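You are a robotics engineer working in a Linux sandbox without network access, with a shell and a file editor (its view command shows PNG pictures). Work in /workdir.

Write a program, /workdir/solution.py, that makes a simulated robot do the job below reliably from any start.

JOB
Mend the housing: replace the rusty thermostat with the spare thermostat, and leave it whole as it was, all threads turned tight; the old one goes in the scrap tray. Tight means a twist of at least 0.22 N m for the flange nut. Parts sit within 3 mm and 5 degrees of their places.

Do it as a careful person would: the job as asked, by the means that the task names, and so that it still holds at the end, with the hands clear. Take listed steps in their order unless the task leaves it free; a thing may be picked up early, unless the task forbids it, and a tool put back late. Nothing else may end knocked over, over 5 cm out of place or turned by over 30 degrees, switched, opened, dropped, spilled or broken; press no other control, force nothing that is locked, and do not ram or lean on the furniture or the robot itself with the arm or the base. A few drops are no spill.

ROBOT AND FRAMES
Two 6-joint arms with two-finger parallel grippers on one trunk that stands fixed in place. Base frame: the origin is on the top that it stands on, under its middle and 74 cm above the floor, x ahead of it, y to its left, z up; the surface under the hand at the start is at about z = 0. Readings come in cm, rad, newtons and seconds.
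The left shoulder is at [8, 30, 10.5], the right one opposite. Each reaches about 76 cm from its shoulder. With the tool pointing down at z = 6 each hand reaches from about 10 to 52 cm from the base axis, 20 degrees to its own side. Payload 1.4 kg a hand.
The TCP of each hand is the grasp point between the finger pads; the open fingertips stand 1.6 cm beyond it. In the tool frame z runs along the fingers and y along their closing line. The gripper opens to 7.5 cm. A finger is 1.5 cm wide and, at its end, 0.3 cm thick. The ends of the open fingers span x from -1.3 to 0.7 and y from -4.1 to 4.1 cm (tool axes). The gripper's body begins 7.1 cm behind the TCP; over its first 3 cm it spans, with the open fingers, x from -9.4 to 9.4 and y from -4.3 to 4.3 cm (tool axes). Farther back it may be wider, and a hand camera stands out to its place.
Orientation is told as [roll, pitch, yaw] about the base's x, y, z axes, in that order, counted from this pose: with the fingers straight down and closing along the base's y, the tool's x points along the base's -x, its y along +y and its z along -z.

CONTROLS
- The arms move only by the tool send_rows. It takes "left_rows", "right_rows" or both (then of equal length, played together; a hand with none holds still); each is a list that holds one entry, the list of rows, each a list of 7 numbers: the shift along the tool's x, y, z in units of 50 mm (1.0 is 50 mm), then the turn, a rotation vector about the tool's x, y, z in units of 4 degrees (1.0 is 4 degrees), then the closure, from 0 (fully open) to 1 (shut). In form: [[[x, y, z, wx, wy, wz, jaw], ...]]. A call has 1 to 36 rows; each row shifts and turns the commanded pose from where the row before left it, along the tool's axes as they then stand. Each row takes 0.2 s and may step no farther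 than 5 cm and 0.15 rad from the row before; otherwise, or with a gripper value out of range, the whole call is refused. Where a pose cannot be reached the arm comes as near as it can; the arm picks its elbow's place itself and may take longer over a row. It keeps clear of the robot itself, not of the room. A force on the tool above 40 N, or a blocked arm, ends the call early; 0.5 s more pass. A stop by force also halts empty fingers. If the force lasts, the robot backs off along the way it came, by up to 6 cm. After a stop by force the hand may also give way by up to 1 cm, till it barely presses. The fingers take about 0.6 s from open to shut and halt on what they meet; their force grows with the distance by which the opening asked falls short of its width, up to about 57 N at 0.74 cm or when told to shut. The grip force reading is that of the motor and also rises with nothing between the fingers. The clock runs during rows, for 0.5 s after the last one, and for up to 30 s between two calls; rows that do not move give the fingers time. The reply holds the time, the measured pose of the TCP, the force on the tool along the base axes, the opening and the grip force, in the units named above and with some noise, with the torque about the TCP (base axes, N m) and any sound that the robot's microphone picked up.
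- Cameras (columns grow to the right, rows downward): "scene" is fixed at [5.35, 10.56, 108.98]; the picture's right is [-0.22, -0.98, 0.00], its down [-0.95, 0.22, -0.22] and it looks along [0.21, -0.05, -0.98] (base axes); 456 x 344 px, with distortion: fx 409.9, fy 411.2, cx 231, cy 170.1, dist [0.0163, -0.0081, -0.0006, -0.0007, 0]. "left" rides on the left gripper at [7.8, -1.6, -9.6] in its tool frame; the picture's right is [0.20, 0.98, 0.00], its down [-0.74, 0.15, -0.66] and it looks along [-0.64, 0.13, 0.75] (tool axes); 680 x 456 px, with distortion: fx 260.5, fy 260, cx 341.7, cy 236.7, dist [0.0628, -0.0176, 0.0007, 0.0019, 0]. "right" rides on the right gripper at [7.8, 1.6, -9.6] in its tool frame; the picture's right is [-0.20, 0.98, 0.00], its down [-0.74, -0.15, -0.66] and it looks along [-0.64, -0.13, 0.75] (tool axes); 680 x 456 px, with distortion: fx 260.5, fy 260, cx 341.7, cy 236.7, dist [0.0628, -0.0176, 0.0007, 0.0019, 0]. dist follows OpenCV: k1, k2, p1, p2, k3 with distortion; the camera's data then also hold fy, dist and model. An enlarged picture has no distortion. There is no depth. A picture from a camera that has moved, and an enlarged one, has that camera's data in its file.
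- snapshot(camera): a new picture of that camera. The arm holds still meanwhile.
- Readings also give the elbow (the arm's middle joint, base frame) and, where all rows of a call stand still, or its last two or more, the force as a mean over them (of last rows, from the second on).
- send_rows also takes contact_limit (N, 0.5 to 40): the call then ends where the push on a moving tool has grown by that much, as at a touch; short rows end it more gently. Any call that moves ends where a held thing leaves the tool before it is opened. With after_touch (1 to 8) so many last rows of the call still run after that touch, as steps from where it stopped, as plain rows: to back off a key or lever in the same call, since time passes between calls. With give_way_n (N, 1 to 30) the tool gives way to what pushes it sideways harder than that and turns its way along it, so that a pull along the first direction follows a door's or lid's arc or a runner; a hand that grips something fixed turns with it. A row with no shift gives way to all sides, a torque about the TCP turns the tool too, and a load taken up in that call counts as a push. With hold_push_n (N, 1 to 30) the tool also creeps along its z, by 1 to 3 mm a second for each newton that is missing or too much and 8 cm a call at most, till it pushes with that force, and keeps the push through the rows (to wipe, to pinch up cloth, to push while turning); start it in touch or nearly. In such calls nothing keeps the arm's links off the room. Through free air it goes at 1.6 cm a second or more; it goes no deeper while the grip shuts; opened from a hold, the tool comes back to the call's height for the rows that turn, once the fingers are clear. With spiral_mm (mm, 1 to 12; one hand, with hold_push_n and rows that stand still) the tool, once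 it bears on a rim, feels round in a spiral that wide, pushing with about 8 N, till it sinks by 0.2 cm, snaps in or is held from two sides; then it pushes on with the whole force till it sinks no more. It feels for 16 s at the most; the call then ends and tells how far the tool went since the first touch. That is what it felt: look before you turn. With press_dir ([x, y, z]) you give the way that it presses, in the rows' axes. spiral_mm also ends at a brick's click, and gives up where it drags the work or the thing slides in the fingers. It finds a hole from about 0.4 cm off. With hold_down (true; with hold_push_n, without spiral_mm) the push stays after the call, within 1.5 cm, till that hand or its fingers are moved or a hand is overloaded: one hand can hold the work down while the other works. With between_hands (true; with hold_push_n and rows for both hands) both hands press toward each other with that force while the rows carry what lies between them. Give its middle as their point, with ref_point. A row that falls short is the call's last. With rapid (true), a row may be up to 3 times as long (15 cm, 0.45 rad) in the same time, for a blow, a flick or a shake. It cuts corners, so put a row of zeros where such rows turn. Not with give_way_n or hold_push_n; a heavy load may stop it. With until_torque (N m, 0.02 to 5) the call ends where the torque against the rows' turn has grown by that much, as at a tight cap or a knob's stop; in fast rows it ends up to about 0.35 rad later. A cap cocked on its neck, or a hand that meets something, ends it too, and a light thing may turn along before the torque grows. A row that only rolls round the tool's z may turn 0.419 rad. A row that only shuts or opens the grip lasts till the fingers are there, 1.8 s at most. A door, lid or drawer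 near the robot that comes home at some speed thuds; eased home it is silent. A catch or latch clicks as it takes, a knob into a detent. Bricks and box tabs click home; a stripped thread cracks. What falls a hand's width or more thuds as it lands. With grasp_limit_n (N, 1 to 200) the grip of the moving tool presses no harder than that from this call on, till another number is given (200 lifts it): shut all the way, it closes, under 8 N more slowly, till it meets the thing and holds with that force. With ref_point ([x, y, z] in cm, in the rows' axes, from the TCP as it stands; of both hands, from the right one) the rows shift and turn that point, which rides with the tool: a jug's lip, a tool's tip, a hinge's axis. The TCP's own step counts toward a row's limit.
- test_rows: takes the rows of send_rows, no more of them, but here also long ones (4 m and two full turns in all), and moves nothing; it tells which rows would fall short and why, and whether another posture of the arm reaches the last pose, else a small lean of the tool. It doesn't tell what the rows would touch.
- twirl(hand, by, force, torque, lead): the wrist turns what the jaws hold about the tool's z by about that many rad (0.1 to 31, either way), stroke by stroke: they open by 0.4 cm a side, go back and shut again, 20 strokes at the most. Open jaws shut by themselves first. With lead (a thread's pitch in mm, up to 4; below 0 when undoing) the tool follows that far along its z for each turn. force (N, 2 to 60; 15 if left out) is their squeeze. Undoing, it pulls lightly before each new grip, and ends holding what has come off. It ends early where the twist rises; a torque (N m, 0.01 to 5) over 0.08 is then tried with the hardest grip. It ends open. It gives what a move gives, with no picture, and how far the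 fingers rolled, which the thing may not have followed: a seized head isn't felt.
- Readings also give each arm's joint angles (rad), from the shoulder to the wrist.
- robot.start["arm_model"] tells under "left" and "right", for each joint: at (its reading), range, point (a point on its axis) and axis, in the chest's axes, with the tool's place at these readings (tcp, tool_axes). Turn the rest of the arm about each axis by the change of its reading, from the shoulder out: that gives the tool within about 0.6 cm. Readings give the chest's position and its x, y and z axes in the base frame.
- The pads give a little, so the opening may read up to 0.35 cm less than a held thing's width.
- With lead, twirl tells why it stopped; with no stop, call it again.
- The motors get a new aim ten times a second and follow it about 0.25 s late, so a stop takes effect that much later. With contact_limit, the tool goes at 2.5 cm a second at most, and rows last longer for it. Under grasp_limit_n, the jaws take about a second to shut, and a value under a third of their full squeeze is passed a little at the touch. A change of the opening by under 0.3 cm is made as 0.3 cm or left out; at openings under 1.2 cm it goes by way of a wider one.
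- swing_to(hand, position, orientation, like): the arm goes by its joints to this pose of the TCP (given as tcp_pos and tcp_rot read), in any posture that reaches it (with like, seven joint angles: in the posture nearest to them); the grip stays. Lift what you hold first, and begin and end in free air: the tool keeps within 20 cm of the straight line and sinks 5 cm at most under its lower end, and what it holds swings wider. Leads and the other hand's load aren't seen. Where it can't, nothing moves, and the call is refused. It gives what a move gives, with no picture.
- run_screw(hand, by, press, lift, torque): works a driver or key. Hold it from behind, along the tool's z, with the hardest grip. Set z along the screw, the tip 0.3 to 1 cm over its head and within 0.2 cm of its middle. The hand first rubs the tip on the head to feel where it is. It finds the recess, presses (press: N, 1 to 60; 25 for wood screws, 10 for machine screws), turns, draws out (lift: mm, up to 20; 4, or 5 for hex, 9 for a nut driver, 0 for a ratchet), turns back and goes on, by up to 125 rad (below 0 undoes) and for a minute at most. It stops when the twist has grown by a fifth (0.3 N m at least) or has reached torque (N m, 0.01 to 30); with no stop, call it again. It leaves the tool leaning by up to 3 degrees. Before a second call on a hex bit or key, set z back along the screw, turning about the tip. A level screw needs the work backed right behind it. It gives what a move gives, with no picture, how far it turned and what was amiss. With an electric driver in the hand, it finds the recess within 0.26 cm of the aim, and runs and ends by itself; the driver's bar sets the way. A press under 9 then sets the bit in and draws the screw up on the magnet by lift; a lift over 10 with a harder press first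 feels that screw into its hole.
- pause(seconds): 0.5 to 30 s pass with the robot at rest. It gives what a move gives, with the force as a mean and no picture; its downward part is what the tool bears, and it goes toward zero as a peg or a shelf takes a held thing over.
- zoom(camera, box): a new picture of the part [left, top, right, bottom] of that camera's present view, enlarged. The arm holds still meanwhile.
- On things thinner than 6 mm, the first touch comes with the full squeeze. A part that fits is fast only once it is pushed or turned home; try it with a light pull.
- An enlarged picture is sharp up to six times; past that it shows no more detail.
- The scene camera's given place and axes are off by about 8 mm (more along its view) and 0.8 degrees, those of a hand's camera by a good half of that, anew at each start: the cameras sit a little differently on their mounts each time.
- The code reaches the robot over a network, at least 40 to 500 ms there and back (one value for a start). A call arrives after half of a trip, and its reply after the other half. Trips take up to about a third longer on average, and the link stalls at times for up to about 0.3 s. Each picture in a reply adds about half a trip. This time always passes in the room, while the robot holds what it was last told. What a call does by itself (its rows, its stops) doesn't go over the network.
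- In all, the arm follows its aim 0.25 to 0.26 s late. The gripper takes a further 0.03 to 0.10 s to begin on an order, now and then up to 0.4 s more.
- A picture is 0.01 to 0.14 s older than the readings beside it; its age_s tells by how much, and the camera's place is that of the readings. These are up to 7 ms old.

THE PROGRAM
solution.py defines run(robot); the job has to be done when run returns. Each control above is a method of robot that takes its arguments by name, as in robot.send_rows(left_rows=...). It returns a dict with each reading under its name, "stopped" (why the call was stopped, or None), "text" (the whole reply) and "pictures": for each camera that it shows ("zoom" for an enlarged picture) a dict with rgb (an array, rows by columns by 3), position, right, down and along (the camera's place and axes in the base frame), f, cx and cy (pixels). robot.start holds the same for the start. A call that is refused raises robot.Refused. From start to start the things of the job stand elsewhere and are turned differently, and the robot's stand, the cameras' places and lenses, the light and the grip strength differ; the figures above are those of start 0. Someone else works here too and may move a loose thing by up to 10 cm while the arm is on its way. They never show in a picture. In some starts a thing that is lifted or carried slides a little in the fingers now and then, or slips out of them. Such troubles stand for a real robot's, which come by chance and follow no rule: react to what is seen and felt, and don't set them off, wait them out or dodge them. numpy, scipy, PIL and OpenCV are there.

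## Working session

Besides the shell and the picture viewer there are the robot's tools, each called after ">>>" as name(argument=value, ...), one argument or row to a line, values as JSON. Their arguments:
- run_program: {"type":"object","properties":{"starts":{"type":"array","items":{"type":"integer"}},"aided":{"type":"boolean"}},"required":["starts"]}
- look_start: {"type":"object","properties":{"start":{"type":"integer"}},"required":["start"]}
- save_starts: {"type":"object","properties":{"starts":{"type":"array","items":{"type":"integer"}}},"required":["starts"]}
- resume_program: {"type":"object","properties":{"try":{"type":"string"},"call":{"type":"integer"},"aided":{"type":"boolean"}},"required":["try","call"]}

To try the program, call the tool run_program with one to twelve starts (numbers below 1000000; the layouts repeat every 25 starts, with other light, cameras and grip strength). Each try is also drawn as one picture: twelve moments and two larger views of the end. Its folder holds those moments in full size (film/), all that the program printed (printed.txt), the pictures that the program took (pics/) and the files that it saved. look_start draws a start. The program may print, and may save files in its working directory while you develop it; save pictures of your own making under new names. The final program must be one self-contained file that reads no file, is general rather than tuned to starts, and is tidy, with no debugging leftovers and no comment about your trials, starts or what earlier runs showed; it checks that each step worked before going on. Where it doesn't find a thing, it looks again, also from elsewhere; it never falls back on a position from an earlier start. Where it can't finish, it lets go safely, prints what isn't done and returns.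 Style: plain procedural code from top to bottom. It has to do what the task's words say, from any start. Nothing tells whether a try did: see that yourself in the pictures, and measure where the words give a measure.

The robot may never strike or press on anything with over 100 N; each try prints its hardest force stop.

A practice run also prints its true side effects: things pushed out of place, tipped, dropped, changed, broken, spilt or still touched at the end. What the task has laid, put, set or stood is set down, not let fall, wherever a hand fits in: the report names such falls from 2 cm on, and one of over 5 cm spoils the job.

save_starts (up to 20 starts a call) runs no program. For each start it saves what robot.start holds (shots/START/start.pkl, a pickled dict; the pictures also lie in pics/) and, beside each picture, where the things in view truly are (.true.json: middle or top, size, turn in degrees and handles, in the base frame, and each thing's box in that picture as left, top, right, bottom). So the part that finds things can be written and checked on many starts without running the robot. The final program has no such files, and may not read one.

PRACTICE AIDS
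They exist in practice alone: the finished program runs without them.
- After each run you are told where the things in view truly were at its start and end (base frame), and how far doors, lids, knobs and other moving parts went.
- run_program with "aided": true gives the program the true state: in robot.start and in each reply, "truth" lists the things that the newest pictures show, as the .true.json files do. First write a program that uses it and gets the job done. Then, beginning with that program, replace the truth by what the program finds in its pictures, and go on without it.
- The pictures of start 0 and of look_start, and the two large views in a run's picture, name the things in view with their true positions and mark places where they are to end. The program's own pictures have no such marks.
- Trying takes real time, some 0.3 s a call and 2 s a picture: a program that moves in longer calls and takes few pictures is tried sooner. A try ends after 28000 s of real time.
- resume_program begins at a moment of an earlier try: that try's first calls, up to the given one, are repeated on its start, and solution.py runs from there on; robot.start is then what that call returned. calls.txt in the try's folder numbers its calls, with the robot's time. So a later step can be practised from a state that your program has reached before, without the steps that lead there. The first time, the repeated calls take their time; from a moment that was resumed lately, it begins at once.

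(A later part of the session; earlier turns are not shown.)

```bash
cd /workdir && cat src/d_arm.py
```

```text
# ---------------------------------------------------------------- the arms and their errors

JOINTS = [0, 1, 3, 4, 5, 6]
FULL_WIDTH = 7.5
LEAST_BEND = np.radians(22)     # an arm is never stretched straighter than this
PLAY = np.radians(.14)      # slack of the shoulder's upright joint, to either side
LAG = np.radians([.22, .2, .18, .18, .15, .18])     # how far friction and slack hold each joint back
# Doubt about the terms of a hand's error: joint offsets, slack, tool, base, and what comes and goes.
PASSING_DOUBT = np.radians([.08, .04, .05, .15, .1, .07])
ERROR_DOUBT = np.r_[np.radians([.8, 1, 1, 1.7, 1.7, 3.2, .05]), spread(.15, .15, .15, .3, .3, .3),
                    spread(1.5, 1.5, .3, .5, .5, 3), PASSING_DOUBT]

link = {}       # the robot, and the hand that is at work
hands = {}      # name: what is known of that hand
things = {}     # name: model, pose, and what carries it


class Trouble(Exception):
    """A step can't be done."""


class Mishap(Trouble):
    """A step went wrong and may be tried again."""


def shoulder(hand):
    return apply(hand['chest'], hand['points'][0])


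def forward(hand, q):
    """The tool's pose at these joint angles, and its Jacobian."""
    pose, points, axes = hand['chest'], [], []
    for axis, point, angle in zip(hand['axes'], hand['points'], q - hand['zero']):
        points.append(apply(pose, point))
        axes.append(pose[:3, :3] @ axis)
        turn = cv2.Rodrigues(axis * angle)[0]
        pose = pose @ frame(point - turn @ point, turn)
    pose = pose @ hand['tool']
    return pose, np.vstack([np.cross(axes, pose[:3, 3] - points).T, np.transpose(axes)])


def gap_between(pose, target):
    """The shift and turn from one pose to another, along the base's axes."""
    return np.r_[target[:3, 3] - pose[:3, 3], cv2.Rodrigues(target[:3, :3] @ pose[:3, :3].T)[0][:, 0]]


def shifted(pose, gap):
    return frame(pose[:3, 3] + gap[:3], cv2.Rodrigues(gap[3:])[0] @ pose[:3, :3])


def joints_for(hand, target, q=None):
    """Joint angles for this pose of the tool, whether or not they lie within the joints' ranges."""
    if q is None:
        azimuth = heading(target[:3, 3] - shoulder(hand))
        swing, roll = np.radians([azimuth, wrap(heading(-target[:3, 0]) - azimuth)]) * np.sign(hand['axes'][[0, 5], 2])
        q = np.r_[swing, 0, 1.7, 1.3, 1.57, roll]
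    scale = np.array([1, 1, 1, 20, 20, 20])
    for _ in range(25):
        pose, jacobian = forward(hand, q)
        gap, jacobian = gap_between(pose, target) * scale, jacobian * scale[:, None]
        if norm(gap) < .003:
            return q
        step = np.linalg.solve(jacobian.T @ jacobian + .1 * np.eye(6), jacobian.T @ gap)
        q = q + step * min(1, .4 / np.abs(step).max())
    return np.full(6, 9.)


def joint_margin(hand, q):
    return float(np.degrees(np.minimum(q - hand['ranges'][:, 0], hand['ranges'][:, 1] - q).min()))


def error_terms(hand, q, slack=0.):
    """How each term of the error model shifts and turns the tool."""
    pose, jacobian = forward(hand, q)
    base = np.eye(6)
    base[:3, 3:] = np.cross(np.eye(3), pose[:3, 3] - shoulder(hand)).T
    return np.hstack([jacobian, jacobian[:, :1] * slack, np.kron(np.eye(2), pose[:3, :3]), base, jacobian])


def reading_for(hand, target):
    """The reading at which the tool truly has this pose, and the joint angles there."""
    read, q = shifted(target, gap_between(hand['pose'], hand['read'])), None
    for _ in range(2):
        q = joints_for(hand, read, q)
        error = error_terms(hand, q) @ hand['error']
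        read = frame(target[:3, 3] - error[:3], cv2.Rodrigues(-error[3:])[0] @ target[:3, :3])
    return read, q


def set_reading(hand, read, q=None):
    """Take in the tool's read pose and work out its true one."""
    q = hand['q'] if q is None else q
    exact = joints_for(hand, read, q)
    q = exact if np.abs(exact - q).max() < .5 else q
    hand['slack'] = float(np.clip(hand['slack'] + (q[0] - hand['q'][0]) / PLAY, -1, 1))
    hand['travel'] += norm(q - hand['q'])
    hand.update(read=read, q=q, pose=shifted(read, error_terms(hand, q, hand['slack']) @ hand['error']))


def age_error(hand):
    """Forget the passing part of the error, the more the farther the arm has moved."""
    keep = np.r_[np.ones(len(ERROR_DOUBT) - 6), np.full(6, .9 * np.exp(-hand['travel'] / .5))]
    hand['error'] = hand['error'] * keep
    hand['doubt'] = hand['doubt'] * np.outer(keep, keep) + np.diag((1 - keep ** 2) * ERROR_DOUBT ** 2)
    hand['travel'] = 0.
    set_reading(hand, hand['read'])


def learn_error(hand, true):
    """Update the error model with a measured pose of the tool (a Kalman step)."""
    terms = error_terms(hand, hand['q'], hand['slack'])
    gain = hand['doubt'] @ terms.T @ inv(terms @ hand['doubt'] @ terms.T
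                                         + np.diag(spread(.01, .01, .01, .07, .07, .07) ** 2))
    hand['error'] = hand['error'] + gain @ (gap_between(hand['read'], true) - terms @ hand['error'])
    hand['doubt'] = hand['doubt'] - gain @ terms @ hand['doubt']
    set_reading(hand, hand['read'])


def pose_doubt(hand):
    """Standard deviations of the tool's true pose, along its own axes."""
    terms = np.kron(np.eye(2), hand['pose'][:3, :3].T) @ error_terms(hand, hand['q'])
    return np.sqrt(np.diag(terms @ hand['doubt'] @ terms.T))


def read_pose(reply, name):
    return frame(reply[name + '_tcp_pos'], Rotation.from_euler('xyz', reply[name + '_tcp_rot']).as_matrix() @ TOOL_DOWN)


def new_hand(name, start):
    model, lens = start['arm_model'][name], start['pictures'][name]
    axes, points, zero, ranges = (np.array(model[key], float)[JOINTS] for key in ('axis', 'point', 'at', 'range'))
    upper_arm, forearm = np.diff(points[1:4], axis=0)
    ranges[2, 0] = zero[2] - np.arccos(upper_arm @ forearm / norm(upper_arm) / norm(forearm)) + LEAST_BEND
    mount = inv(read_pose(start, name)) @ camera_pose(lens)
    error = np.zeros(len(ERROR_DOUBT))
    error[6] = -PLAY
    return dict(name=name, chest=frame(start['chest position'], np.transpose(start['chest axes'])),
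                axes=axes / norm(axes, axis=1)[:, None], points=points, zero=zero, ranges=ranges,
                tool=frame(model['tcp'], Rotation.from_matrix(np.transpose(model['tool_axes'])).as_matrix()),
                q=zero, error=error, doubt=np.diag(ERROR_DOUBT ** 2), slack=0., travel=0.,
                lens=lens, given_mount=mount, mount=mount, jaw=0., aim=read_pose(start, name),
                drag=np.zeros(6), sag=np.zeros(6), first_axes=read_pose(start, name)[:3, :3], bias=np.zeros(3))


def take_in(reply):
    for name, hand in hands.items():
        set_reading(hand, read_pose(reply, name), np.array(reply[name + '_joint angles'])[JOINTS])
        hand.update(width=reply[name + '_width'], force=np.array(reply[name + '_contact_force']),
                    torque=np.array(reply[name + '_torque']))
    return reply


def pose_of(name):
    """The pose of a hand or a thing; what is held or stacked moves with its carrier."""
    if name in hands:
        return hands[name]['pose']
    return EYE if name is None else pose_of(things[name]['on']) @ things[name]['pose']


def placed(name):
    """Whether it is known where a thing is."""
    return name not in things or not things[name]['lost'] and placed(things[name]['on'])


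def is_part(name):
    """Whether a thing belongs on the housing, and so gets carried about."""
    return 'seat' in things[name]


def put(name, pose, on=None):
    """Note a thing's pose in the base frame, and what carries it."""
    things[name].update(pose=inv(pose_of(on)) @ pose, on=on, lost=False)


def height_of(name):
    return pose_of(name)[2, 3]


def heights_of(name, pose):
    """The heights of a thing's lowest and highest points at this pose."""
    heights = apply(pose, things[name]['points'])[:, 2]
    return heights.min(), heights.max()


def tool_pose(place, yaw, tilt=0., toward=0.):
    """The tool pointing down, its camera opposite the heading yaw, leaning by tilt toward a heading."""
    lean = cv2.Rodrigues(np.cross(level(toward), UP) * np.radians(tilt))[0]
    return frame(place, lean @ frame(yaw=yaw)[:3, :3] @ TOOL_DOWN)


def raised(pose, height):
    return frame((0, 0, height)) @ pose


def miss(pose, target):
    """How far apart two poses of the tool are; a degree counts as 0.6 mm."""
    gap = gap_between(pose, target)
    return norm(gap[:3]) + 3.5 * norm(gap[3:])


# ---------------------------------------------------------------- moving

def send(hand, rows, **options):
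    """Play rows and keep track of the commanded pose; tell whether they ran without the stop that was asked for."""
    for first in range(0, len(rows), 36):
        chunk = np.array(rows[first:first + 36], float)
        reply = take_in(link['robot'].send_rows(**{hand['name'] + '_rows': [chunk.tolist()]}, **options))
        hand['jaw'] = chunk[-1, 6]
        for row in chunk:
            hand['aim'] = hand['aim'] @ twist(np.r_[row[:3] * 5, np.radians(row[3:6] * 4)])
        if reply['stopped']:
            hand['aim'] = hand['read']
            if 'until_torque' not in options:
                raise Mishap(f"the {hand['name']} hand was stopped: {reply['stopped']}")
            return False
    return True


def rows_between(pose, target, jaw):
    """Rows that lead straight from one commanded pose to another."""
    shift, rotation = np.split(untwist(inv(pose) @ target), 2)
    count = int(max(1, np.ceil(norm(shift) / 3), np.ceil(norm(rotation) / .147)))
    return [[*(cv2.Rodrigues(-rotation * k / count)[0] @ shift / count / 5), *np.degrees(rotation / count) / 4, jaw]
            for k in range(count)]


def jaw_rows(width):
    return [[0, 0, 0, 0, 0, 0, max(1 - width / FULL_WIDTH, 0)]]


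def set_jaws(hand, width, force=200):
    send(hand, jaw_rows(width) * (1 if width else 2), grasp_limit_n=force)


def true_joints(hand):
    return hand['q'] + np.r_[hand['error'][6] * hand['slack'], np.zeros(5)]


def aim_for(hand, pose, before):
    """What to command for a true pose, aiming off for friction and sag, and the joint angles there."""
    read, q = reading_for(hand, pose)
    if joint_margin(hand, q) < -18:
        raise Mishap(f"the {hand['name']} hand can't reach that far")
    hand['drag'] = np.where(np.abs(q - before) > 7e-4, np.sign(q - before) * LAG, hand['drag'])
    return shifted(read, forward(hand, q)[1] @ (hand['drag'] + hand['sag'])), q


def follow(hand, path, width=None, **options):
    """Go through these true poses; first set the jaws, if a width is given."""
    rows = [] if width is None else jaw_rows(width)
    jaw, aim, q = rows[0][6] if rows else hand['jaw'], hand['aim'], true_joints(hand)
    for pose in path:
        ahead, q = aim_for(hand, pose, q)
        rows += rows_between(aim, ahead, jaw)
        aim = ahead
    return send(hand, rows, **options)


def step_to(hand, pose):
    """Go to a near pose by the joints. Rows add up small errors in the commanded pose; this clears them."""
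    aim, q = aim_for(hand, pose, true_joints(hand))
    if joint_margin(hand, joints_for(hand, aim, q)) < 1:
        return follow(hand, line(hand['pose'], pose, 1.))
    try:
        reply = take_in(link['robot'].swing_to(
            hand=hand['name'], position=aim[:3, 3].tolist(), like=np.insert(q, 2, 0).tolist(),
            orientation=Rotation.from_matrix(aim[:3, :3] @ TOOL_DOWN).as_euler('xyz').tolist()))
    except link['robot'].Refused:
        return follow(hand, line(hand['pose'], pose, 1.))
    hand['aim'] = hand['read'] if reply['stopped'] else aim
    if reply['stopped']:
        raise Mishap(f"the {hand['name']} hand was stopped: {reply['stopped']}")


def note_sag(hand, target, share=1.):
    """In free air, what the joints fall short by is added to their aims, up to a bound."""
    short = reading_for(hand, target)[1] - true_joints(hand)
    hand['sag'] = np.clip(hand['sag'] + share * np.clip(short, -.012, .012), -.025, .025)


def line(pose, target, step):
    gap = gap_between(pose, target)
    count = int(max(1, np.ceil(norm(gap[:3]) / step), np.ceil(norm(gap[3:]) / .13)))
    return [shifted(pose, gap * k / count) for k in range(1, count + 1)]


def trim(hand, target, within):
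    """Correct the hand's pose in free air until it is within so much of the target."""
    sag = hand['sag']
    for _ in range(6):
        if miss(hand['pose'], target) < within:
            break
        note_sag(hand, target, .7)
        step_to(hand, target)
    if miss(hand['pose'], target) > within + .15:       # something is in the way
        hand['sag'] = sag


def move(hand, target, within=.3, step=1.):
    """Go straight to a nearby pose."""
    follow(hand, line(hand['pose'], target, step))
    trim(hand, target, within)


# ---------------------------------------------------------------- finding a way

POST = lathe([(3.5, z) for z in range(0, 60, 2)], sides=12)
COLUMN = lathe([(5.5, z) for z in range(-10, 16, 2)], sides=16)     # round each shoulder
BODY = [solid(block(-9.4, 9.4, -4.3, 4.3, -11.5, -7.1), 'dark'),
        solid(block(-9.4, 2, -7.5, 7.5, -20, -8.5), 'dark')]


def reach_to_spare(hand, pose):
    """How many degrees the joints have left at this pose; below zero it is out of reach."""
    return joint_margin(hand, reading_for(hand, pose)[1])


def load_of(hand):
    return next((name for name, thing in things.items() if thing['on'] == hand['name']), None)


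def obstacles(*skip):
    """Points on all that stands in the hands' way."""
    return np.vstack([POST] + [COLUMN + shoulder(hand) for hand in hands.values()]
                     + [apply(pose_of(name), thing['points']) for name, thing in things.items()
                        if placed(name) and thing['on'] not in hands and name not in skip])


def room(solids, pose, points):
    """The gap between these solids at this pose and the nearest of the points."""
    local = apply(inv(pose), points)
    gap = 6.
    for body in solids:
        near = local[norm(local - body['middle'], axis=1) < body['radius'] + gap]
        if len(near):
            gap = min(gap, (near @ body['planes'][:, :3].T + body['planes'][:, 3]).max(1).min())
    return gap


def aloft(hand, pose, height):
    """The pose raised to a height, leaning outward as far as the wrist needs."""
    place = np.r_[pose[:2, 3], max(height, pose[2, 3])]
    outward = np.cross(level(heading(place - shoulder(hand))), UP)
    for tilt in np.radians(np.arange(0, 50, 4)):
        leaning = frame(place, cv2.Rodrigues(outward * tilt)[0] @ pose[:3, :3])
        if reach_to_spare(hand, leaning) > 1:
            return leaning
    return frame(place, pose[:3, :3])


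def round_shoulder(hand, bearing, distance, height, yaw):
    """A pose of the hand at this bearing and distance from its shoulder."""
    return aloft(hand, tool_pose(shoulder(hand) * [1, 1, 0] + distance * level(bearing), yaw), height)


def route(hand, target, height, detour):
    """Up, across at this height and down again, in short steps of the joints; None if out of reach.

    On a detour the hand turns pointing down, well away from its shoulder.
    """
    poses = [aloft(hand, hand['pose'], z) for z in np.arange(height, hand['pose'][2, 3], -3)[::-1]]
    for end in (hand['pose'], target) if detour else ():
        poses.append(round_shoulder(hand, heading(end[:3, 3] - shoulder(hand)), 23, 16.5, heading(-end[:3, 0])))
    poses += [aloft(hand, target, z) for z in np.arange(height, target[2, 3], -3)]
    corners = [true_joints(hand)] + [reading_for(hand, pose)[1] for pose in poses + [target]]
    if min(joint_margin(hand, q) for q in corners[1:]) < -1:
        return None
    path = []
    for a, b in zip(corners, corners[1:]):
        gap = gap_between(forward(hand, a)[0], forward(hand, b)[0])
        count = int(max(1, np.ceil(norm(gap[:3]) / 2.4), np.ceil(max(norm(gap[3:]), np.abs(b - a).max()) / .125)))
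        for q in np.linspace(a, b, count + 1)[1:]:
            path.append(shifted(forward(hand, q)[0], error_terms(hand, q) @ hand['error']))
    return path[:-1] + [target]


def clear_way(hand, target):
    """The lowest way to a pose that keeps the gripper and its load clear of everything.

    It aims at a gap of 1.5 cm, except near its ends, where the hand has to come closer.
    """
    load, solids, points = load_of(hand), BODY + finger_model(hand['width']), obstacles()
    if load:
        solids = solids + [solid(apply(things[load]['pose'], things[load]['points']), None)]
    corners = np.vstack([body['points'] for body in solids])
    best, way = -np.inf, None
    for detour, height in product((False, True), range(0, 28, 2)):
        path = route(hand, target, height, detour)
        if path is None:
            continue
        poses = [hand['pose']] + [step for a, b in zip([hand['pose']] + path, path) for step in line(a, b, 1.3)]
        gaps = np.array([[room(solids, pose, points), apply(pose, corners)[:, 2].min() - CLUTTER_HEIGHT]
                         for pose in poses])
        places = np.array([pose[:2, 3] for pose in poses])
        near_ends = [gaps[k] - .3 + norm(places - places[k], axis=1)[:, None] * [.3, 1.5] for k in (0, -1)]
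        margin = (gaps - np.minimum(np.min(near_ends, 0), 1.5)).min()
        if margin > best:
            best, way = margin, path
        if best > (-.5 if detour else 0):
            break
    if best < -1:
        raise Mishap(f"the {hand['name']} hand has no clear way")
    return way


def go_home(hand):
    outward = 20 * np.sign(shoulder(hand)[1])
    follow(hand, clear_way(hand, round_shoulder(hand, outward, 22, 16.5, outward)))


def travel(hand, target, within=.3):
    """Go to a pose, once the other hand is out of the way."""
    if link['working'] not in (None, hand['name']):
        go_home(hands[link['working']])
    link['working'] = hand['name']
    follow(hand, clear_way(hand, target))
    step_to(hand, target)
    trim(hand, target, within)
```

```bash
cd /workdir && cat src/e_see.py src/f_spot.py
```

```text
# ---------------------------------------------------------------- looking

def enlarge(hand, box):
    """An enlarged picture, whose camera data tell where the arm has come to rest.

    Those data and the tool's readings differ by a constant bias, which shows once the hand has turned.
    """
    view = link['robot'].zoom(camera=hand['name'], box=[float(b) for b in box])['pictures']['zoom']
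    read = camera_pose(view) @ inv(hand['given_mount'])
    turned = np.eye(3) - read[:3, :3] @ hand['first_axes'].T
    hand['bias'] = hand['bias'] + .1 * turned.T @ ((hand['read'] - read)[:3, 3] - turned @ hand['bias'])
    set_reading(hand, frame(turned @ hand['bias']) @ read)
    return view


def look(hand, centre, radius):
    """An enlarged picture of what lies within radius of this point."""
    lens = hand['lens']
    size = np.array(lens['rgb'].shape[1::-1])
    point = apply(inv(hand['pose'] @ hand['mount']), centre)
    half = np.minimum(lens['f'] * radius / max(point[2], 3) * size / size[1], size / 2)
    middle = np.clip(project(lens, point), half, size - half)
    return enlarge(hand, [*(middle - half), *(middle + half)])


def gripper(hand):
    return [(PALM, hand['pose']), (finger_model(hand['width']), hand['pose'])]


def hiding(names):
    """The grippers and all known things but these, as models with their poses."""
    return ([part for hand in hands.values() for part in gripper(hand)]
            + [(things[name]['model'], pose_of(name)) for name in things if placed(name) and name not in names])


def shot(hand, view, names, origin, base=EYE):
    """What fit needs of one picture: these things as a group with that origin, in the frame base."""
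    return (view, inv(base) @ hand['pose'] @ hand['mount'],
            [(things[name]['model'], inv(origin) @ pose_of(name)) for name in names],
            [(model, inv(base) @ pose) for model, pose in hiding(names)])


def calibrate_camera(hand):
    """Find where the camera truly sits from the outlines of the fingers."""
    pivot, shots = frame(hand['given_mount'][:3, 3]), []
    for width, box in ((1.5, (240, 150, 440, 284)), (4.1, (240, 150, 440, 284)), (FULL_WIDTH, (130, 150, 570, 445))):
        set_jaws(hand, width)
        shots.append((enlarge(hand, box), hand['given_mount'],
                      [(finger_model(hand['width']), inv(pivot))], [(PALM, EYE)]))
    pose, match = fit(shots, pivot, spread(.35, .35, .35, .3, .3, .3))
    hand['mount'] = pivot @ inv(pose) @ hand['given_mount']
    return match > .5


def stack():
    """The housing and the parts on it that can't turn."""
    return ['housing'] + [n for n in ('gasket', 'elbow') if things[n]['on'] == 'housing']


def in_view(hand, point):
    seen = apply(inv(hand['pose'] @ hand['mount']), point)
    size = np.array(hand['lens']['rgb'].shape[1::-1])
    return seen[2] > 3 and (np.abs(project(hand['lens'], seen) / size - .5) < .47).all()


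def locate_hand(hand):
    """Measure the hand's true pose against the housing; tell whether that worked."""
    centre = apply(pose_of('housing'), (0, 0, 4))
    if not in_view(hand, centre):
        return False
    view = look(hand, centre, 10)
    age_error(hand)
    least = spread(.15, .15, .15, .5, .5, .5)
    sigma = np.maximum(1.5 * pose_doubt(hand), least)
    pose, found = EYE, False
    for names in [stack()] + [['housing']] * (len(stack()) > 1):    # the parts on it help, but they have some play
        fitted, match = fit([shot(hand, view, names, hand['pose'], hand['pose'])], pose, sigma,
                            100 if sigma[:3].max() > .3 else 25)
        if match > .5:
            pose, found, sigma = fitted, True, least
    if found:
        learn_error(hand, hand['pose'] @ inv(pose))
    return found


def fit_thing(hand, view, name, pose, sigma, axes=None, starts=60):
    """Fit a thing, beginning at a pose; sigma is the doubt about its middle, along its own axes or the given ones."""
    local = inv(pose) @ frame(apply(pose, things[name]['middle']), pose[:3, :3] if axes is None else axes)
    found, match = fit([shot(hand, view, [name], pose_of(name) @ local)], pose @ local, sigma, starts)
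    return found @ inv(local), match


def exposure(hand, view, name, pose):
    """The share of a thing's edges at this pose that lie in the picture, clear of grippers and standing things."""
    camera = inv(hand['pose'] @ hand['mount'])
    own = [(things[name]['model'], camera @ pose)]
    others = [(model, camera @ where) for model, where in hiding([name, load_of(hand)])]
    return len(outline(view, own, others)[0]) / max(len(outline(view, own, border=-np.inf)[0]), 1)


def measure(hand, name, sigma, axes=None):
    """Measure a thing where it is thought to be; tell whether it is there."""
    thing, before = things[name], pose_of(name)
    view = look(hand, apply(before, thing['middle']), thing['radius'] + 1 + 2 * sigma[:2].max())
    pose, match = fit_thing(hand, view, name, before, sigma, axes)
    if match < thing['match']:
        return False
    turn = yaw_of(inv(before) @ pose)
    put(name, pose @ frame(yaw=wrap(turn, thing['period']) - turn), thing['on'])
    return True


# ---------------------------------------------------------------- searching the bench

CELL = .25
BENCH = np.stack(np.meshgrid(np.arange(6, 50, CELL), np.arange(-56, 56, CELL), [0.], indexing='ij'), -1)[:, :, 0]
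# Ranges of log(red / green) and of log(blue / green), counted from the colour of the bench.
COLOURS = dict(bench=(-.13, .13, -.16, .1), blue=(-.6, 0, .17, .8), green=(-.8, -.22, -.45, .05),
               wood=(.22, .6, -.45, -.08), brass=(.15, .7, -1.6, -.35), rust=(.35, .9, -.6, 0),
               red=(.55, 2, -.4, .4), steel=(0, .28, .08, .4), any=(-9, 9, -9, 9))

ORIENTATIONS = Rotation.from_quat(np.random.default_rng(0).normal(size=(900, 4))).as_matrix()

bare = np.zeros(BENCH.shape[:2], bool)      # where the bench was seen to be free


def overview(hand):
    return enlarge(hand, (0, 0, *hand['lens']['rgb'].shape[1::-1]))


def colour_maps(hand, view, pixels, seen):
    """For each colour, which of these pixels show it."""
    rgb = sample(cv2.GaussianBlur(view['rgb'].astype('f4'), (0, 0), .8) + 4, pixels * seen[..., None])
    chroma = np.log(rgb[..., [0, 2]] / rgb[..., 1:2])
    if 'bench colour' not in hand:
        hand['bench colour'] = np.median(chroma[seen], 0)
    u, v = np.moveaxis(chroma - hand['bench colour'], 2, 0)
    return {name: seen & (u > a) & (u < b) & (v > c) & (v < d) for name, (a, b, c, d) in COLOURS.items()}


def coloured_like(bodies, maps):
    return np.any([maps[body['colour']] for body in bodies if body['colour']], 0).astype('f4')


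def from_above(hand, view, height, parts):
    """For each colour, where the picture shows it on a level plane at this height, clear of these parts."""
    camera, cells = hand['pose'] @ hand['mount'], BENCH + height * UP
    points = apply(inv(camera), cells)
    pixels = project(view, np.maximum(points, [-np.inf, -np.inf, .1]))
    seen = (points[..., 2] > 3) & (pixels > 1).all(2) & (pixels < np.array(view['rgb'].shape[1::-1]) - 2).all(2)
    seen &= norm(BENCH - camera[:3, 3] * [1, 1, 0], axis=2) < 48
    for model, pose in parts:
        eye, rays = apply(inv(pose), camera[:3, 3]), (cells[seen] - camera[:3, 3]) @ pose[:3, :3]
        seen[seen] = np.min([entry(body, eye, rays, .15) for body in model if body['planes'] is not None], 0) > 1
    return colour_maps(hand, view, pixels, seen)


def silhouette(outlines, size):
    """A square picture of this size, filled within the hull of each set of pixels."""
    image = np.zeros((size, size), 'u1')
    for pixels in outlines:
        cv2.fillConvexPoly(image, cv2.convexHull((pixels + size // 2).round().astype('i4')), 1)
    return image


def guesses(hand, view, name, height, fallen=False):
    """Upright poses at this height where the picture shows the colour and shape of a thing's first solid.

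    Of a thing that may have fallen, any of its colours will do.
    """
    thing = things[name]
    colour, top = thing['model'][0]['colour'], thing['model'][0]['points'][:, 2].max()
    bodies = [body for body in thing['model'] if body['colour'] == colour and body['points'][:, 2].min() < top]
    if fallen:
        bodies, top = thing['model'], thing['top'] / 2
    maps = from_above(hand, view, height + top, hiding(stack() if name == 'housing' else [name]))
    key, yaws, scores = coloured_like(bodies, maps), range(0, 180, 10), []
    for yaw in yaws:
        inside = silhouette([apply(frame(yaw=yaw), body['points'])[:, 1::-1] / CELL for body in bodies],
                            2 * int(thing['radius'] / CELL) + 13)
        around = cv2.dilate(inside, np.ones((9, 9))) - cv2.dilate(inside, np.ones((3, 3)))
        scores.append((cv2.filter2D(key - maps['bench'], -1, inside.astype('f4'))
                       - cv2.filter2D(key, -1, around.astype('f4')) / 2) / inside.sum())
    best, turns, poses = np.max(scores, 0), np.argmax(scores, 0), []
    while len(poses) < 3 and best.max() > (0 if fallen else .12):
        cell = np.unravel_index(best.argmax(), best.shape)
        poses.append(frame(BENCH[cell] + height * UP, yaw=yaws[turns[cell]]))
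        best[norm(BENCH - BENCH[cell], axis=2) < thing['radius'] + 1] = 0
    return poses


def tumbled(hand, view, name, place):
    """Poses of any orientation, lying near this place, whose silhouettes best cover a thing's colours in a picture."""
    thing, camera, step = things[name], hand['pose'] @ hand['mount'], 5
    pixels = np.dstack(np.meshgrid(*(np.arange(0, n, step) for n in view['rgb'].shape[1::-1])))
    maps = colour_maps(hand, view, pixels, np.ones(pixels.shape[:2], bool))
    key = coloured_like(thing['model'], maps)
    key -= (1 - key) * (.3 + .7 * (maps['bench'] | maps['blue']))
    options = []
    for axes in ORIENTATIONS:
        pose = frame(-axes @ thing['middle'], axes)
        middle = place - heights_of(name, pose)[0] * UP
        seen = inv(camera) @ frame(middle) @ pose
        centre = project(view, apply(seen, thing['middle']))
        outlines = [(project(view, apply(seen, body['points'])) - centre) / step for body in thing['model']]
        shape = silhouette(outlines, 2 * int(min(np.abs(np.vstack(outlines)).max(), 150)) + 3)
        cover = cv2.filter2D(key, -1, shape.astype('f4'), borderType=cv2.BORDER_CONSTANT)
        pixel = pixels[np.unravel_index(cover.argmax(), cover.shape)]
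        ray = camera[:3, :3] @ np.r_[(pixel - [view['cx'], view['cy']]) / view['f'], 1]
        options.append((cover.max() / shape.sum(), cover.max(),
                        frame(camera[:3, 3] + ray * (middle[2] - camera[2, 3]) / ray[2]) @ pose))
    return [pose for share, _, pose in sorted(options, key=lambda option: -option[1])[:24] if share > .15]


def best_pose(hand, view, name, upright, sigma, fallen):
    """A thing's pose in a close picture, or None: about one of these upright poses or, if it has fallen, any other."""
    thing, names = things[name], stack() if name == 'housing' else [name]
    fits = [fit([shot(hand, view, names, pose_of(name))], pose @ frame(yaw=turn), sigma, 100)
            for pose in upright for turn in range(0, thing['period'], thing['stride'])]
    for guess in tumbled(hand, view, name, upright[0][:3, 3]) if fallen else ():
        pose, match = fit_thing(hand, view, name, guess, spread(.3, .3, .4, 10, 10, 10))
        fits.append((pose, match - .04))
    poses = [pose for pose, match in sorted(fits, key=lambda result: -result[1]) if match > thing['match'] + .08]
    for pose in poses:
        if exposure(hand, view, name, pose) > (.3 if fallen else .55):
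            flipped = name == 'gasket' and tilt_of(pose) > 90       # its two faces are alike
            return pose @ frame((0, 0, GASKET_THICK), TOOL_DOWN) if flipped else pose
    if poses and not fallen and not placed(name):
        thing['pose'] = poses[0]        # a glimpse, for the search to come back to


def spot(hand, view, name, fallen=False):
    """Look closely wherever an overview suggests a thing; give its pose, or None."""
    thing = things[name]
    sigma = spread(1.5, 1.5, 1, 2.5, 2.5, 8) if name == 'housing' else spread(.7, .7, .3, 1, 1, 10)
    hints = [guess for height in thing['heights'] for guess in guesses(hand, view, name, height)]
    for guess in guesses(hand, view, name, 0, True) if fallen else ():
        if all(norm((guess - hint)[:2, 3]) > 1.5 for hint in hints):
            hints.append(guess)
    for guess in hints:
        close = look(hand, apply(guess, thing['middle']), thing['radius'] + 2)
        pose = best_pose(hand, close, name, [guess], sigma, fallen)
        if pose is not None:
            return pose


def spot_on_housing(hand, name):
    """Look for a lost thing in its seat, or caught askew above it."""
    thing = things[name]
    seat = pose_of('housing') @ thing['seat']
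    if not placed(name) and in_view(hand, apply(seat, thing['middle'])):
        view = look(hand, apply(seat, thing['middle']), thing['radius'] + max(thing['rise'], 2.5))
        pose = best_pose(hand, view, name, [raised(seat, thing['rise'] * share) for share in (.5, 0, 1)],
                         spread(.3, .3, .5, 7, 7, 10), True)
        if pose is not None:
            put(name, pose, 'housing' if norm((pose - seat)[:2, 3]) < .6 and tilt_of(pose) < 25 else None)


def lookouts(hand):
    """Poses from which the hand's camera covers its side of the bench."""
    inward = -np.sign(shoulder(hand)[1])
    return [round_shoulder(hand, bearing * inward, 22, 18, yaw * inward)
            for bearing, yaw in ((40, 45), (60, 90), (25, -10), (-30, 70))]


def viewpoints(hand, point):
    """Poses from which the hand's camera looks at this point of the bench."""
    offset = point[:2] - shoulder(hand)[:2]
    distance, poses = np.clip(norm(offset) - 4, 20, 30), []
    for aside in (0, 25, -25):
        bearing = heading(offset) + aside
        yaw = heading(offset - (distance - 8) * level(bearing)[:2])
        poses.append(round_shoulder(hand, bearing, distance, 17, yaw))
    return [pose for pose in poses if reach_to_spare(hand, pose) > 0]


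def find_housing(hand):
    """Find the housing, and from it where the hand truly is."""
    near = viewpoints(hand, pose_of('housing')[:3, 3]) if placed('housing') else []
    for pose in near + lookouts(hand):
        travel(hand, pose, 1)
        seen = spot(hand, overview(hand), 'housing')
        if seen is not None:
            if not placed('housing'):
                put('housing', frame(seen[:3, 3] * [1, 1, 0], yaw=yaw_of(seen)))
            learn_error(hand, pose_of('housing') @ inv(seen) @ hand['pose'])
            return
    raise Trouble(f"the {hand['name']} hand can't find the housing")


def look_for(hand, names, fallen=False):
    """Note the bare bench in the hand's view, and those of these things that it shows."""
    view = overview(hand)
    bare[from_above(hand, view, 0, gripper(hand))['bench']] = True
    for name in names:
        pose = None if placed(name) else spot(hand, view, name, fallen)
        if pose is not None:
            put(name, pose)


def find(name):
    """Search for a lost thing, first round its last place and then all over the bench."""
    if placed(name):
        return
    for _ in range(2):
        last = pose_of(name)
        order = sorted(hands.values(), key=lambda hand: norm(shoulder(hand) - last[:3, 3]))
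        tour = [(hand, pose) for hand in order for pose in viewpoints(hand, last[:3, 3]) + lookouts(hand)]
        for hand, pose in tour:
            travel(hand, pose, 1)
            locate_hand(hand)
            if is_part(name) and on_housing(last):
                spot_on_housing(hand, name)
            look_for(hand, [name], is_part(name))
            if is_part(name) and not on_housing(last):
                spot_on_housing(hand, name)
            if placed(name):
                return
    raise Trouble(f"the {name} can't be found")


def survey():
    """Find the housing with both hands, and map the bench."""
    wanted = ('gasket rest', 'spare thermostat', 'tray')
    for hand in hands.values():
        go_home(hand)
        for pose in lookouts(hand):
            if calibrate_camera(hand):
                break
            travel(hand, pose, 1)
    for hand in hands.values():
        find_housing(hand)
        for pose in lookouts(hand):
            travel(hand, pose, 1)
            locate_hand(hand)
            look_for(hand, wanted)
    for name in wanted:
        find(name)
```

```bash
cd /workdir && cat src/g_carry.py
```

```text
# ---------------------------------------------------------------- planning a carry

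FAR_SIDE = 14           # a hand works no farther than this beyond the middle, where the other arm waits
LEANS = range(-44, 45, 4)
BODY_EDGES = surface_points(BODY[:1])

failed = []             # poses of the tool for taking or leaving a thing that were tried in vain


def pinches(x, z, yaw=0., cost=0.):
    """Grips whose fingertips reach down to the height z at x, leaning about their closing line, with their costs."""
    return [(cost + abs(lean) * .8,
             tool_pose((x, 0, z + .7 * abs(np.sin(np.radians(lean)))), yaw, lean, yaw) @ frame((0, 0, -TIP)))
            for lean in (0, 10, -10, 20, -20, 30, -30)]


def on_housing(pose):
    return norm(pose[:2, 3] - pose_of('housing')[:2, 3]) < 6 and pose[2, 3] > 3


def on_stud(name, pose):
    return name in NUTS and on_housing(pose) and norm((pose - stud(name, 0))[:2, 3]) < .6 and tilt_of(pose) < 25


def rise_at(name, pose):
    """How far a thing at this pose has to rise to be free."""
    return things[name]['rise'] if on_housing(pose) else .7


def fingertips(tool):
    """The height of the fingertips' lowest corner."""
    return apply(tool, [(.7, 0, TIP), (-.56, 0, TIP)])[:, 2].min()


def grip_on_floor(name, pose, grip):
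    """The grip, raised so far that the fingertips just touch what a loose thing lies on."""
    if on_housing(pose) or name == 'gasket' and norm((pose - pose_of('gasket rest'))[:2, 3]) < 2.5:
        return grip
    return inv(pose) @ raised(pose @ grip, max(0, heights_of(name, pose)[0] - .03 - fingertips(pose @ grip)))


def clears_bench(tool):
    """Whether the gripper's body stays above the bench, and above whatever may stand on it."""
    points = apply(tool, BODY_EDGES)
    low = points[points[:, 2] < CLUTTER_HEIGHT]
    cells = np.clip(((low - BENCH[0, 0])[:, :2] / CELL).astype(int), 0, np.array(bare.shape) - 1)
    return (low[:, 2] > 1).all() and bare[cells[:, 0], cells[:, 1]].all()


def finger_room(name, tool, opening):
    """The gap between the open fingers and all but this thing; what lies below their tips doesn't count."""
    points = obstacles(name)
    return room(finger_model(opening), tool, points[points[:, 2] > fingertips(tool) + .3])


def workable(hand, name, pose, grip, opening=None):
    """Whether the hand can take or leave a thing at this pose with this grip."""
    thing, tool, home = things[name], pose @ grip, shoulder(hand)
    if on_stud(name, pose):
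        return (hand is thing['hand'] and miss(grip, NUT_GRIP) < .45
                and abs(wrap(yaw_of(pose) - thing['first'] - 30)) < 30.1)
    if norm(tool[:2, 3] - home[:2]) > 58 or tool[1, 3] * np.sign(home[1]) < -FAR_SIDE:
        return False
    if tool[2, 2] > -.7 or abs(tool[2, 1]) > .45 or not clears_bench(tool):
        return False
    if min(reach_to_spare(hand, raised(tool, z)) for z in (rise_at(name, pose) + .5, 0)) < 1.5:
        return False
    return (room(BODY, tool, obstacles(name)) > 1
            and finger_room(name, tool, opening or thing['opening']) > (-.2 if on_housing(pose) or opening else .8))


def effort(hand, tool):
    return norm(tool[:2, 3] - shoulder(hand)[:2]) / 2 + awkwardness(hand, tool)


def takings(name, pose):
    """The ways to take a thing at this pose, as (cost, hand, the thing's pose turned by its symmetry, grip)."""
    thing = things[name]
    grips = [(cost, start, grip_on_floor(name, start, grip)) for cost, grip in thing['grips']
             for start in (pose @ frame(yaw=turn) for turn in range(0, 360, thing['period']))]
    return [(cost + effort(hand, start @ grip), hand, start, grip)
            for cost, start, grip in grips for hand in hands.values() if workable(hand, name, start, grip)]


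def awkwardness(hand, pose):
    """A cost for turning the camera away from the housing, or the wrist far from its middle, or for a failed pose."""
    facing = heading(-pose[:3, 0])
    away = 0 if on_housing(pose) else abs(wrap(facing - heading(pose_of('housing')[:3, 3] - pose[:3, 3])))
    gaps = [gap_between(pose, other) for other in failed if norm((pose - other)[:3, 3]) < 4]
    return (away / 40 + abs(wrap(facing - heading(pose[:3, 3] - shoulder(hand)))) / 30
            + sum(50 * np.exp(-norm(gap[3:]) / .4) for gap in gaps))


def easiest(name, ways, goals, opening=None):
    """The cheapest way and goal that go together, as (hand, start, grip, goal); None if there is none."""
    pairs = [(cost + extra + awkwardness(hand, goal @ grip), i, k)
             for i, (cost, hand, _, grip) in enumerate(ways) for k, (extra, goal) in enumerate(goals)]
    for _, i, k in sorted(pairs)[:1500]:
        if workable(ways[i][1], name, goals[k][1], ways[i][3], opening):
            return (*ways[i][1:], goals[k][1])


def free_spots(name):
    """Points of the bench with room for a thing and the fingers, and a cost for those with little of it."""
    clearance = cv2.distanceTransform(cv2.medianBlur(bare.astype('u1'), 5), cv2.DIST_L2, 5) * CELL
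    points, spots = obstacles(name)[:, :2], []
    for point, clear in zip(BENCH[::6, ::6].reshape(-1, 3), clearance[::6, ::6].ravel()):
        gap = min(clear, norm(points - point[:2], axis=1).min()) - max(things[name]['span'] + 1.2, 4.2)
        from_shoulders = min(norm((point - shoulder(hand))[:2]) for hand in hands.values())
        if gap > 0 and 13 < point[0] < 33.5 and from_shoulders > 19:
            spots.append((3 * max(0, 2.5 - gap), point))
    return spots


def bench_goals(name):
    """Places to park a thing, the near ones being cheapest. The nuts leave the best place to the elbow."""
    start = pose_of(name)
    kept = sorted(bench_goals('elbow'), key=lambda goal: goal[0])[:1] if name in NUTS else []
    return [(cost + norm(point[:2] - start[:2, 3]) + abs(turn) / 30, frame(point, yaw=yaw_of(start) + turn))
            for cost, point in free_spots(name) for turn in (0, 40, -40, 80, -80)
            if all(norm(point - place[:3, 3]) > things['elbow']['span'] + 4.5 for _, place in kept)]


def plan_carry(name, goals):
    """(hand, start, grip, goal, whether that is the last goal): straight there, or to a stopover; None if neither."""
    thing = things[name]
    if thing['on'] in hands:
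        ways = [(0, hands[thing['on']], pose_of(name), inv(thing['pose']))]
    else:
        ways = takings(name, pose_of(name))
    plan = easiest(name, ways, goals)
    if plan:
        return (*plan, True)
    spots = sorted(free_spots(name), key=lambda spot: spot[0] + max(norm(spot[1] - shoulder(hand))
                                                                    for hand in hands.values()))
    for _, point in spots[:48:4] if ways else ():
        stops = [(0, frame(point, yaw=yaw)) for yaw in range(0, 360, 45)]
        while plan := easiest(name, ways, stops):
            if easiest(name, takings(name, plan[3]), goals):
                return (*plan, False)
            stops = [stop for stop in stops if stop[1] is not plan[3]]


def waist(place, width, turns=range(0, 180, 15), lean=0.):
    """A place where a thing can be pinched: its axis leans from z toward x, the closing lines turn round that axis."""
    axes = Rotation.from_euler('y', lean, degrees=True).as_matrix()
    return [(place, width, axes @ level(turn + side)) for turn in turns for side in (0, 180)]


def waist_grips(name):
    """(cost, grip, opening) for each way to pinch a thing at a waist, however it lies."""
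    pose, grips = pose_of(name), []
    own = apply(pose, things[name]['points'])
    for place, width, across in things[name]['waists']:
        closing, solids = pose[:3, :3] @ across, finger_model(width + .5) + finger_model(width + 1.2) + BODY
        slope, yaw = np.degrees(np.arcsin(np.clip(closing[2], -1, 1))), heading(closing) - 90
        for lean in LEANS if abs(slope) < 26 else ():
            tool = (tool_pose(apply(pose, place), yaw) @ twist(np.radians([0, 0, 0, -slope, 0, 0]))
                    @ twist(np.radians([0, 0, 0, 0, lean, 0])) @ frame((0, 0, min(width / 5, .7) - TIP)))
            if room(solids, tool, own) > 0:
                grips.append((abs(lean) / 4 + abs(slope) / 3, grip_on_floor(name, pose, inv(pose) @ tool), width + 1.2))
    return grips


def leaning_lies(name, grip):
    """For each lean of the hand, the pose in which its load just touches the bench over the origin, with a cost."""
    lies = []
    for lean in LEANS:
        lie = tool_pose((0, 0, 0), 0, lean) @ inv(grip)
        floor = min(heights_of(name, lie)[0], fingertips(lie @ grip))
        lies.append((tilt_of(lie) + abs(lean) / 4,
                     frame(-apply(lie, things[name]['middle']) * [1, 1, 0] - floor * UP) @ lie))
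    return lies


def plan_standing(hand, name, grip, opening):
    """Where and how the hand best sets a thing on the open bench to make it stand; None if it can't."""
    spots = sorted((cost + norm((point - pose_of(name)[:3, 3])[:2]) / 3, *point) for cost, point in free_spots(name))
    goals = [(cost + extra, frame(point, yaw=yaw) @ lie)
             for cost, lie in sorted(leaning_lies(name, grip), key=lambda lie: lie[0])[:3]
             for extra, *point in spots[:60:3] for yaw in range(0, 360, 30)]
    plan = easiest(name, [(0, hand, None, grip)], goals, opening)
    return plan and plan[3]


# ---------------------------------------------------------------- picking and placing

def lose(name, why):
    put(name, pose_of(name))
    things[name]['lost'] = True
    raise Mishap(f'the {name} {why}')


def sight(hand, name):
    """Measure the hand, and a thing that it doesn't hold."""
    locate_hand(hand)
    flat, tilted = spread(.6, .6, .3, .7, .7, 6), spread(.5, .5, .5, 5, 5, 5)
    if things[name]['on'] == 'housing':
        doubts = [spread(.1, .1, .08, .7, .7, 4), spread(.2, .2, .4, 5, 5, 5)]
    elif is_part(name):
        doubts = [flat, tilted] if tilt_of(pose_of(name)) < 3 else [tilted]
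    else:
        doubts = [flat]
    return any(measure(hand, name, sigma) for sigma in doubts)


def has_load(hand, name):
    """Tell whether the hand has the thing, and measure how it lies in the fingers."""
    doubts = spread(.3, .05, .3, 1.5, 6, 2), spread(.9, .15, .9, 4.5, 18, 6), spread(.3, .2, .3, 20, 20, 20)
    return hand['width'] > .5 and any(measure(hand, name, sigma, hand['pose'][:3, :3]) for sigma in doubts)


def check_load(hand, name):
    if not has_load(hand, name):
        raise Mishap(f"the fingers don't have the {name}")


def ready_jaws(hand, width):
    """Set the empty jaws, first lifting the fingers clear of all that they would touch on the way."""
    swept = [solid(np.vstack([now['points'], then['points']]), None)
             for now, then in zip(finger_model(hand['width']), finger_model(width))]
    points, start = obstacles(), hand['pose']
    height = next(z for z in range(20) if room(swept, aloft(hand, start, start[2, 3] + z), points) > .3 or z > 12)
    if height:
        withdraw(hand, height)
    set_jaws(hand, width)


def gasket_clings(hand):
    """Tell whether the gasket has come up with the held elbow."""
    locate_hand(hand)
    check_load(hand, 'elbow')
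    stuck, seated = pose_of('elbow') @ frame((0, 0, -GASKET_THICK)), pose_of('housing') @ things['gasket']['seat']
    view = look(hand, (stuck + seated)[:3, 3] / 2, 8)
    fits = [fit_thing(hand, view, 'gasket', guess, spread(.1, .1, .3, 4, 4, 2))
            for guess in (stuck, seated, shifted(seated, gap_between(seated, stuck) / 2))]
    pose, match = max(fits, key=lambda result: result[1])
    clings = match > .5 and norm((pose - stuck)[:3, 3]) < .35
    put('gasket', pose if match > .5 else seated, 'elbow' if clings else 'housing')
    return clings


def strip_gasket(hand):
    """Lift the elbow off its studs. If the gasket clings to it, keep up a twist, so that the studs shear it off."""
    low = pose_of('housing') @ frame((0, 0, STUD_TOP - .4))
    move(hand, carried_to('elbow', low), .2, .4)
    for aside, yaw in ((0, 9), (0, -9), (.5, 9), (-.5, -9)):
        if not gasket_clings(hand):
            return
        if height_of('elbow') > STUD_TOP - .1:
            insert(hand, 'elbow', low, .95)
        twisted = carried_to('elbow', low @ frame((0, aside, 0), yaw=yaw))
        follow(hand, line(hand['pose'], twisted, .2) + line(twisted, raised(twisted, 1.5), .07))
    if gasket_clings(hand):
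        raise Trouble("the gasket doesn't come off the elbow")


def short_of(name, grip, distance):
    """The pose from which the hand comes to this grip: from above on the housing, elsewhere along its fingers."""
    tool = pose_of(name) @ grip
    return raised(tool, distance) if on_housing(pose_of(name)) else tool @ frame((0, 0, distance / tool[2, 2]))


def pick(hand, name, grip, opening=None):
    """Take a thing and lift it free."""
    thing = things[name]
    over = max(heights_of(name, pose_of(name))[1] + 1.2, 5.5) + TIP - (pose_of(name) @ grip)[2, 3]
    failed.append(pose_of(name) @ grip)
    ready_jaws(hand, opening or thing['opening'])
    travel(hand, aloft(hand, short_of(name, grip, 2.4 if thing['on'] == 'housing' else over), 0))
    for distance in (1.5, 0, 0):
        if not sight(hand, name):
            lose(name, "isn't where it was")
        move(hand, short_of(name, grip, distance), .12, .7)
    if miss(hand['pose'], pose_of(name) @ grip) > .4:
        raise Mishap(f"the fingers don't get round the {name}")
    start = pose_of(name)
    set_jaws(hand, 0, thing['force'])
    put(name, start, hand['name'])
    free = raised(hand['pose'], rise_at(name, start) + .3)
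    if name == 'elbow' and on_housing(start) and things['gasket']['on'] == 'housing':
        strip_gasket(hand)
    move(hand, free, .3, .4)
    check_load(hand, name)
    failed.pop()


def carried_to(name, pose):
    """The pose of the hand that brings its load to this pose."""
    return pose @ inv(things[name]['pose'])


def press_down(hand, target):
    """Aim below a pose until something bears the hand, then ease off."""
    for depth in (.6, 1.1, 1.6):
        follow(hand, line(hand['pose'], raised(target, -depth), .2))
        if hand['pose'][2, 3] - target[2, 3] + depth > .35:
            break
    follow(hand, [raised(hand['pose'], -.05)])


def withdraw(hand, height):
    """Lift the hand straight up."""
    follow(hand, line(hand['pose'], aloft(hand, hand['pose'], hand['pose'][2, 3] + height), .8))


def let_go(hand, name, on=None):
    put(name, pose_of(name), on)
    set_jaws(hand, max(things[name]['opening'], hand['width'] + 1))
    withdraw(hand, 2.4)


def footprint(name, pose):
    return norm((BENCH - pose[:3, 3])[..., :2], axis=2) < things[name]['span'] + 1


def check_place(hand, name, goal, base):
    """Make sure that the base for a thing is still there, or the bench still bare; give the goal as it now is."""
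    if base:
        before, hover = pose_of(base), hand['pose']
        if not sight(hand, base):
            things[base]['lost'] = True
            find(base)
            if norm(pose_of(base)[:2, 3] - before[:2, 3]) > 1:
                raise Mishap(f"the {base} isn't where it was")
            put(base, before)
            travel(hand, hover)
        return pose_of(base) @ inv(before) @ goal
    locate_hand(hand)
    maps = from_above(hand, overview(hand), 0, hiding(()))
    taken = cv2.erode((maps['any'] & ~maps['bench']).astype('u1'), np.ones((4, 4))) > 0
    if (taken & footprint(name, goal)).any():
        bare[footprint(name, goal)] = False
        raise Mishap(f'the place for the {name} is taken')
    return goal


def set_down(hand, name, goal, base):
    """Stand the held thing on the bench, or on its base."""
    over = carried_to(name, goal)
    failed.append(over)
    travel(hand, aloft(hand, over, over[2, 3] + 5.3 - heights_of(name, goal)[0]))
    goal = check_place(hand, name, goal, base)
    for height in (1.2, .5):
        check_load(hand, name)
        move(hand, carried_to(name, raised(goal, height)), .2)
    press_down(hand, carried_to(name, goal))
    if offset_from(name, goal)[1] > 1:
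        bare[footprint(name, goal)] = False
        raise Mishap(f"the {name} doesn't get down to its place")
    failed.pop()
    let_go(hand, name)
    if not sight(hand, name) or base and offset_from(name, goal)[0] > 2:
        lose(name, "didn't stay where it was put")


def offset_from(name, goal):
    """How far a thing is from a pose: sideways, in height, and in degrees."""
    gap = gap_between(goal, pose_of(name))
    return norm(gap[:2]), gap[2], np.degrees(norm(gap[3:]))


def line_up(hand, name, pose):
    """Bring the held thing to a pose in free air, measuring both the hand and the thing."""
    for _ in range(4):
        locate_hand(hand)
        check_load(hand, name)
        aside, above, turned = offset_from(name, pose)
        if aside + turned * .03 < .09 and abs(above) < .15:
            break
        move(hand, carried_to(name, pose), .07, .5)


def insert(hand, name, goal, rise=None):
    """Lower the held thing over its studs or into its bore, and try again where it catches."""
    rise = rise or things[name]['rise']
    travel(hand, carried_to(name, raised(goal, rise + .5)))
    for _ in range(5):
        line_up(hand, name, raised(goal, rise))
        for height in (max(rise - 1, 0), 0):
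            follow(hand, line(hand['pose'], carried_to(name, raised(goal, height - .3)), .15))
            locate_hand(hand)
            check_load(hand, name)
            if offset_from(name, goal)[1] > height + .2:
                break
        else:
            return
        move(hand, raised(hand['pose'], rise + .2 - offset_from(name, goal)[1]), .3, .4)
    raise Mishap(f"the {name} doesn't go into its place")


def seat(hand, name, goal):
    """Put the held thing in its place on the housing and check that it sits there."""
    insert(hand, name, goal)
    let_go(hand, name, 'housing')
    if not sight(hand, name):
        lose(name, "didn't stay where it was put")
    aside, above, turned = offset_from(name, goal)
    if aside > .25 or above > .2 or turned > 4:
        raise Mishap(f"the {name} doesn't sit in its place")


def give_up_load(hand):
    """Lower whatever the fingers may still hold until something bears it, and open them."""
    load, start = load_of(hand), hand['pose']
    if load:
        for height in np.arange(start[2, 3] - 1, TIP, -1) if hand['width'] > .1 else ():
            follow(hand, [raised(start, height - start[2, 3])])
            if hand['pose'][2, 3] > height + .5:
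                break
        put(load, pose_of(load))
        things[load]['lost'] = True
    if hand['jaw'] == 1:
        set_jaws(hand, max(hand['width'] + .8, NUT_OPEN))


def stand_up(name):
    """Take a thing that has toppled or lies in a tight spot by its waist, and set it on the open bench.

    The hand leans one way to take it and the other way to leave it; what is left of its tilt falls out by itself.
    """
    pose, ways = pose_of(name), []
    for cost, grip, opening in waist_grips(name):
        able = [hand for hand in hands.values() if workable(hand, name, pose, grip, opening)]
        if able:
            cost += min(lie[0] for lie in leaning_lies(name, grip))
            cost += 30 * max(0, .6 - finger_room(name, pose @ grip, opening))
            ways += [(cost + effort(hand, pose @ grip) / 2, hand, grip, opening) for hand in able]
    for _, hand, grip, opening in sorted(ways, key=lambda way: way[0]):
        if (goal := plan_standing(hand, name, grip, opening)) is not None:
            break
    else:
        raise Trouble(f'the {name} or its place is out of reach')
    try:
        pick(hand, name, grip, opening)
        better = plan_standing(hand, name, inv(things[name]['pose']), opening)
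        set_down(hand, name, goal @ grip @ things[name]['pose'] if better is None else better, None)
    except Mishap:
        give_up_load(hand)
        raise


def bring(name, goals, base=None, finish=seat):
    """Carry a thing to the bench or onto a base; goals gives its possible poses there, with their costs."""
    find(name)
    find(base)
    for _ in range(8):
        plan, held = plan_carry(name, goals(name)), things[name]['on'] in hands
        if plan is None and (held or tilt_of(pose_of(name)) < 10 and takings(name, pose_of(name))):
            raise Trouble(f'no place for the {name} is within reach')
        if plan is None:
            stand_up(name)
            continue
        hand, start, grip, goal, last = plan
        if not held:
            put(name, start, things[name]['on'])
            pick(hand, name, grip)
        elif last and base == 'housing':
            return finish(hand, name, goal)
        else:
            set_down(hand, name, goal, base if last else None)
            if last:
                return
    raise Mishap(f"the {name} doesn't get to its place")
```

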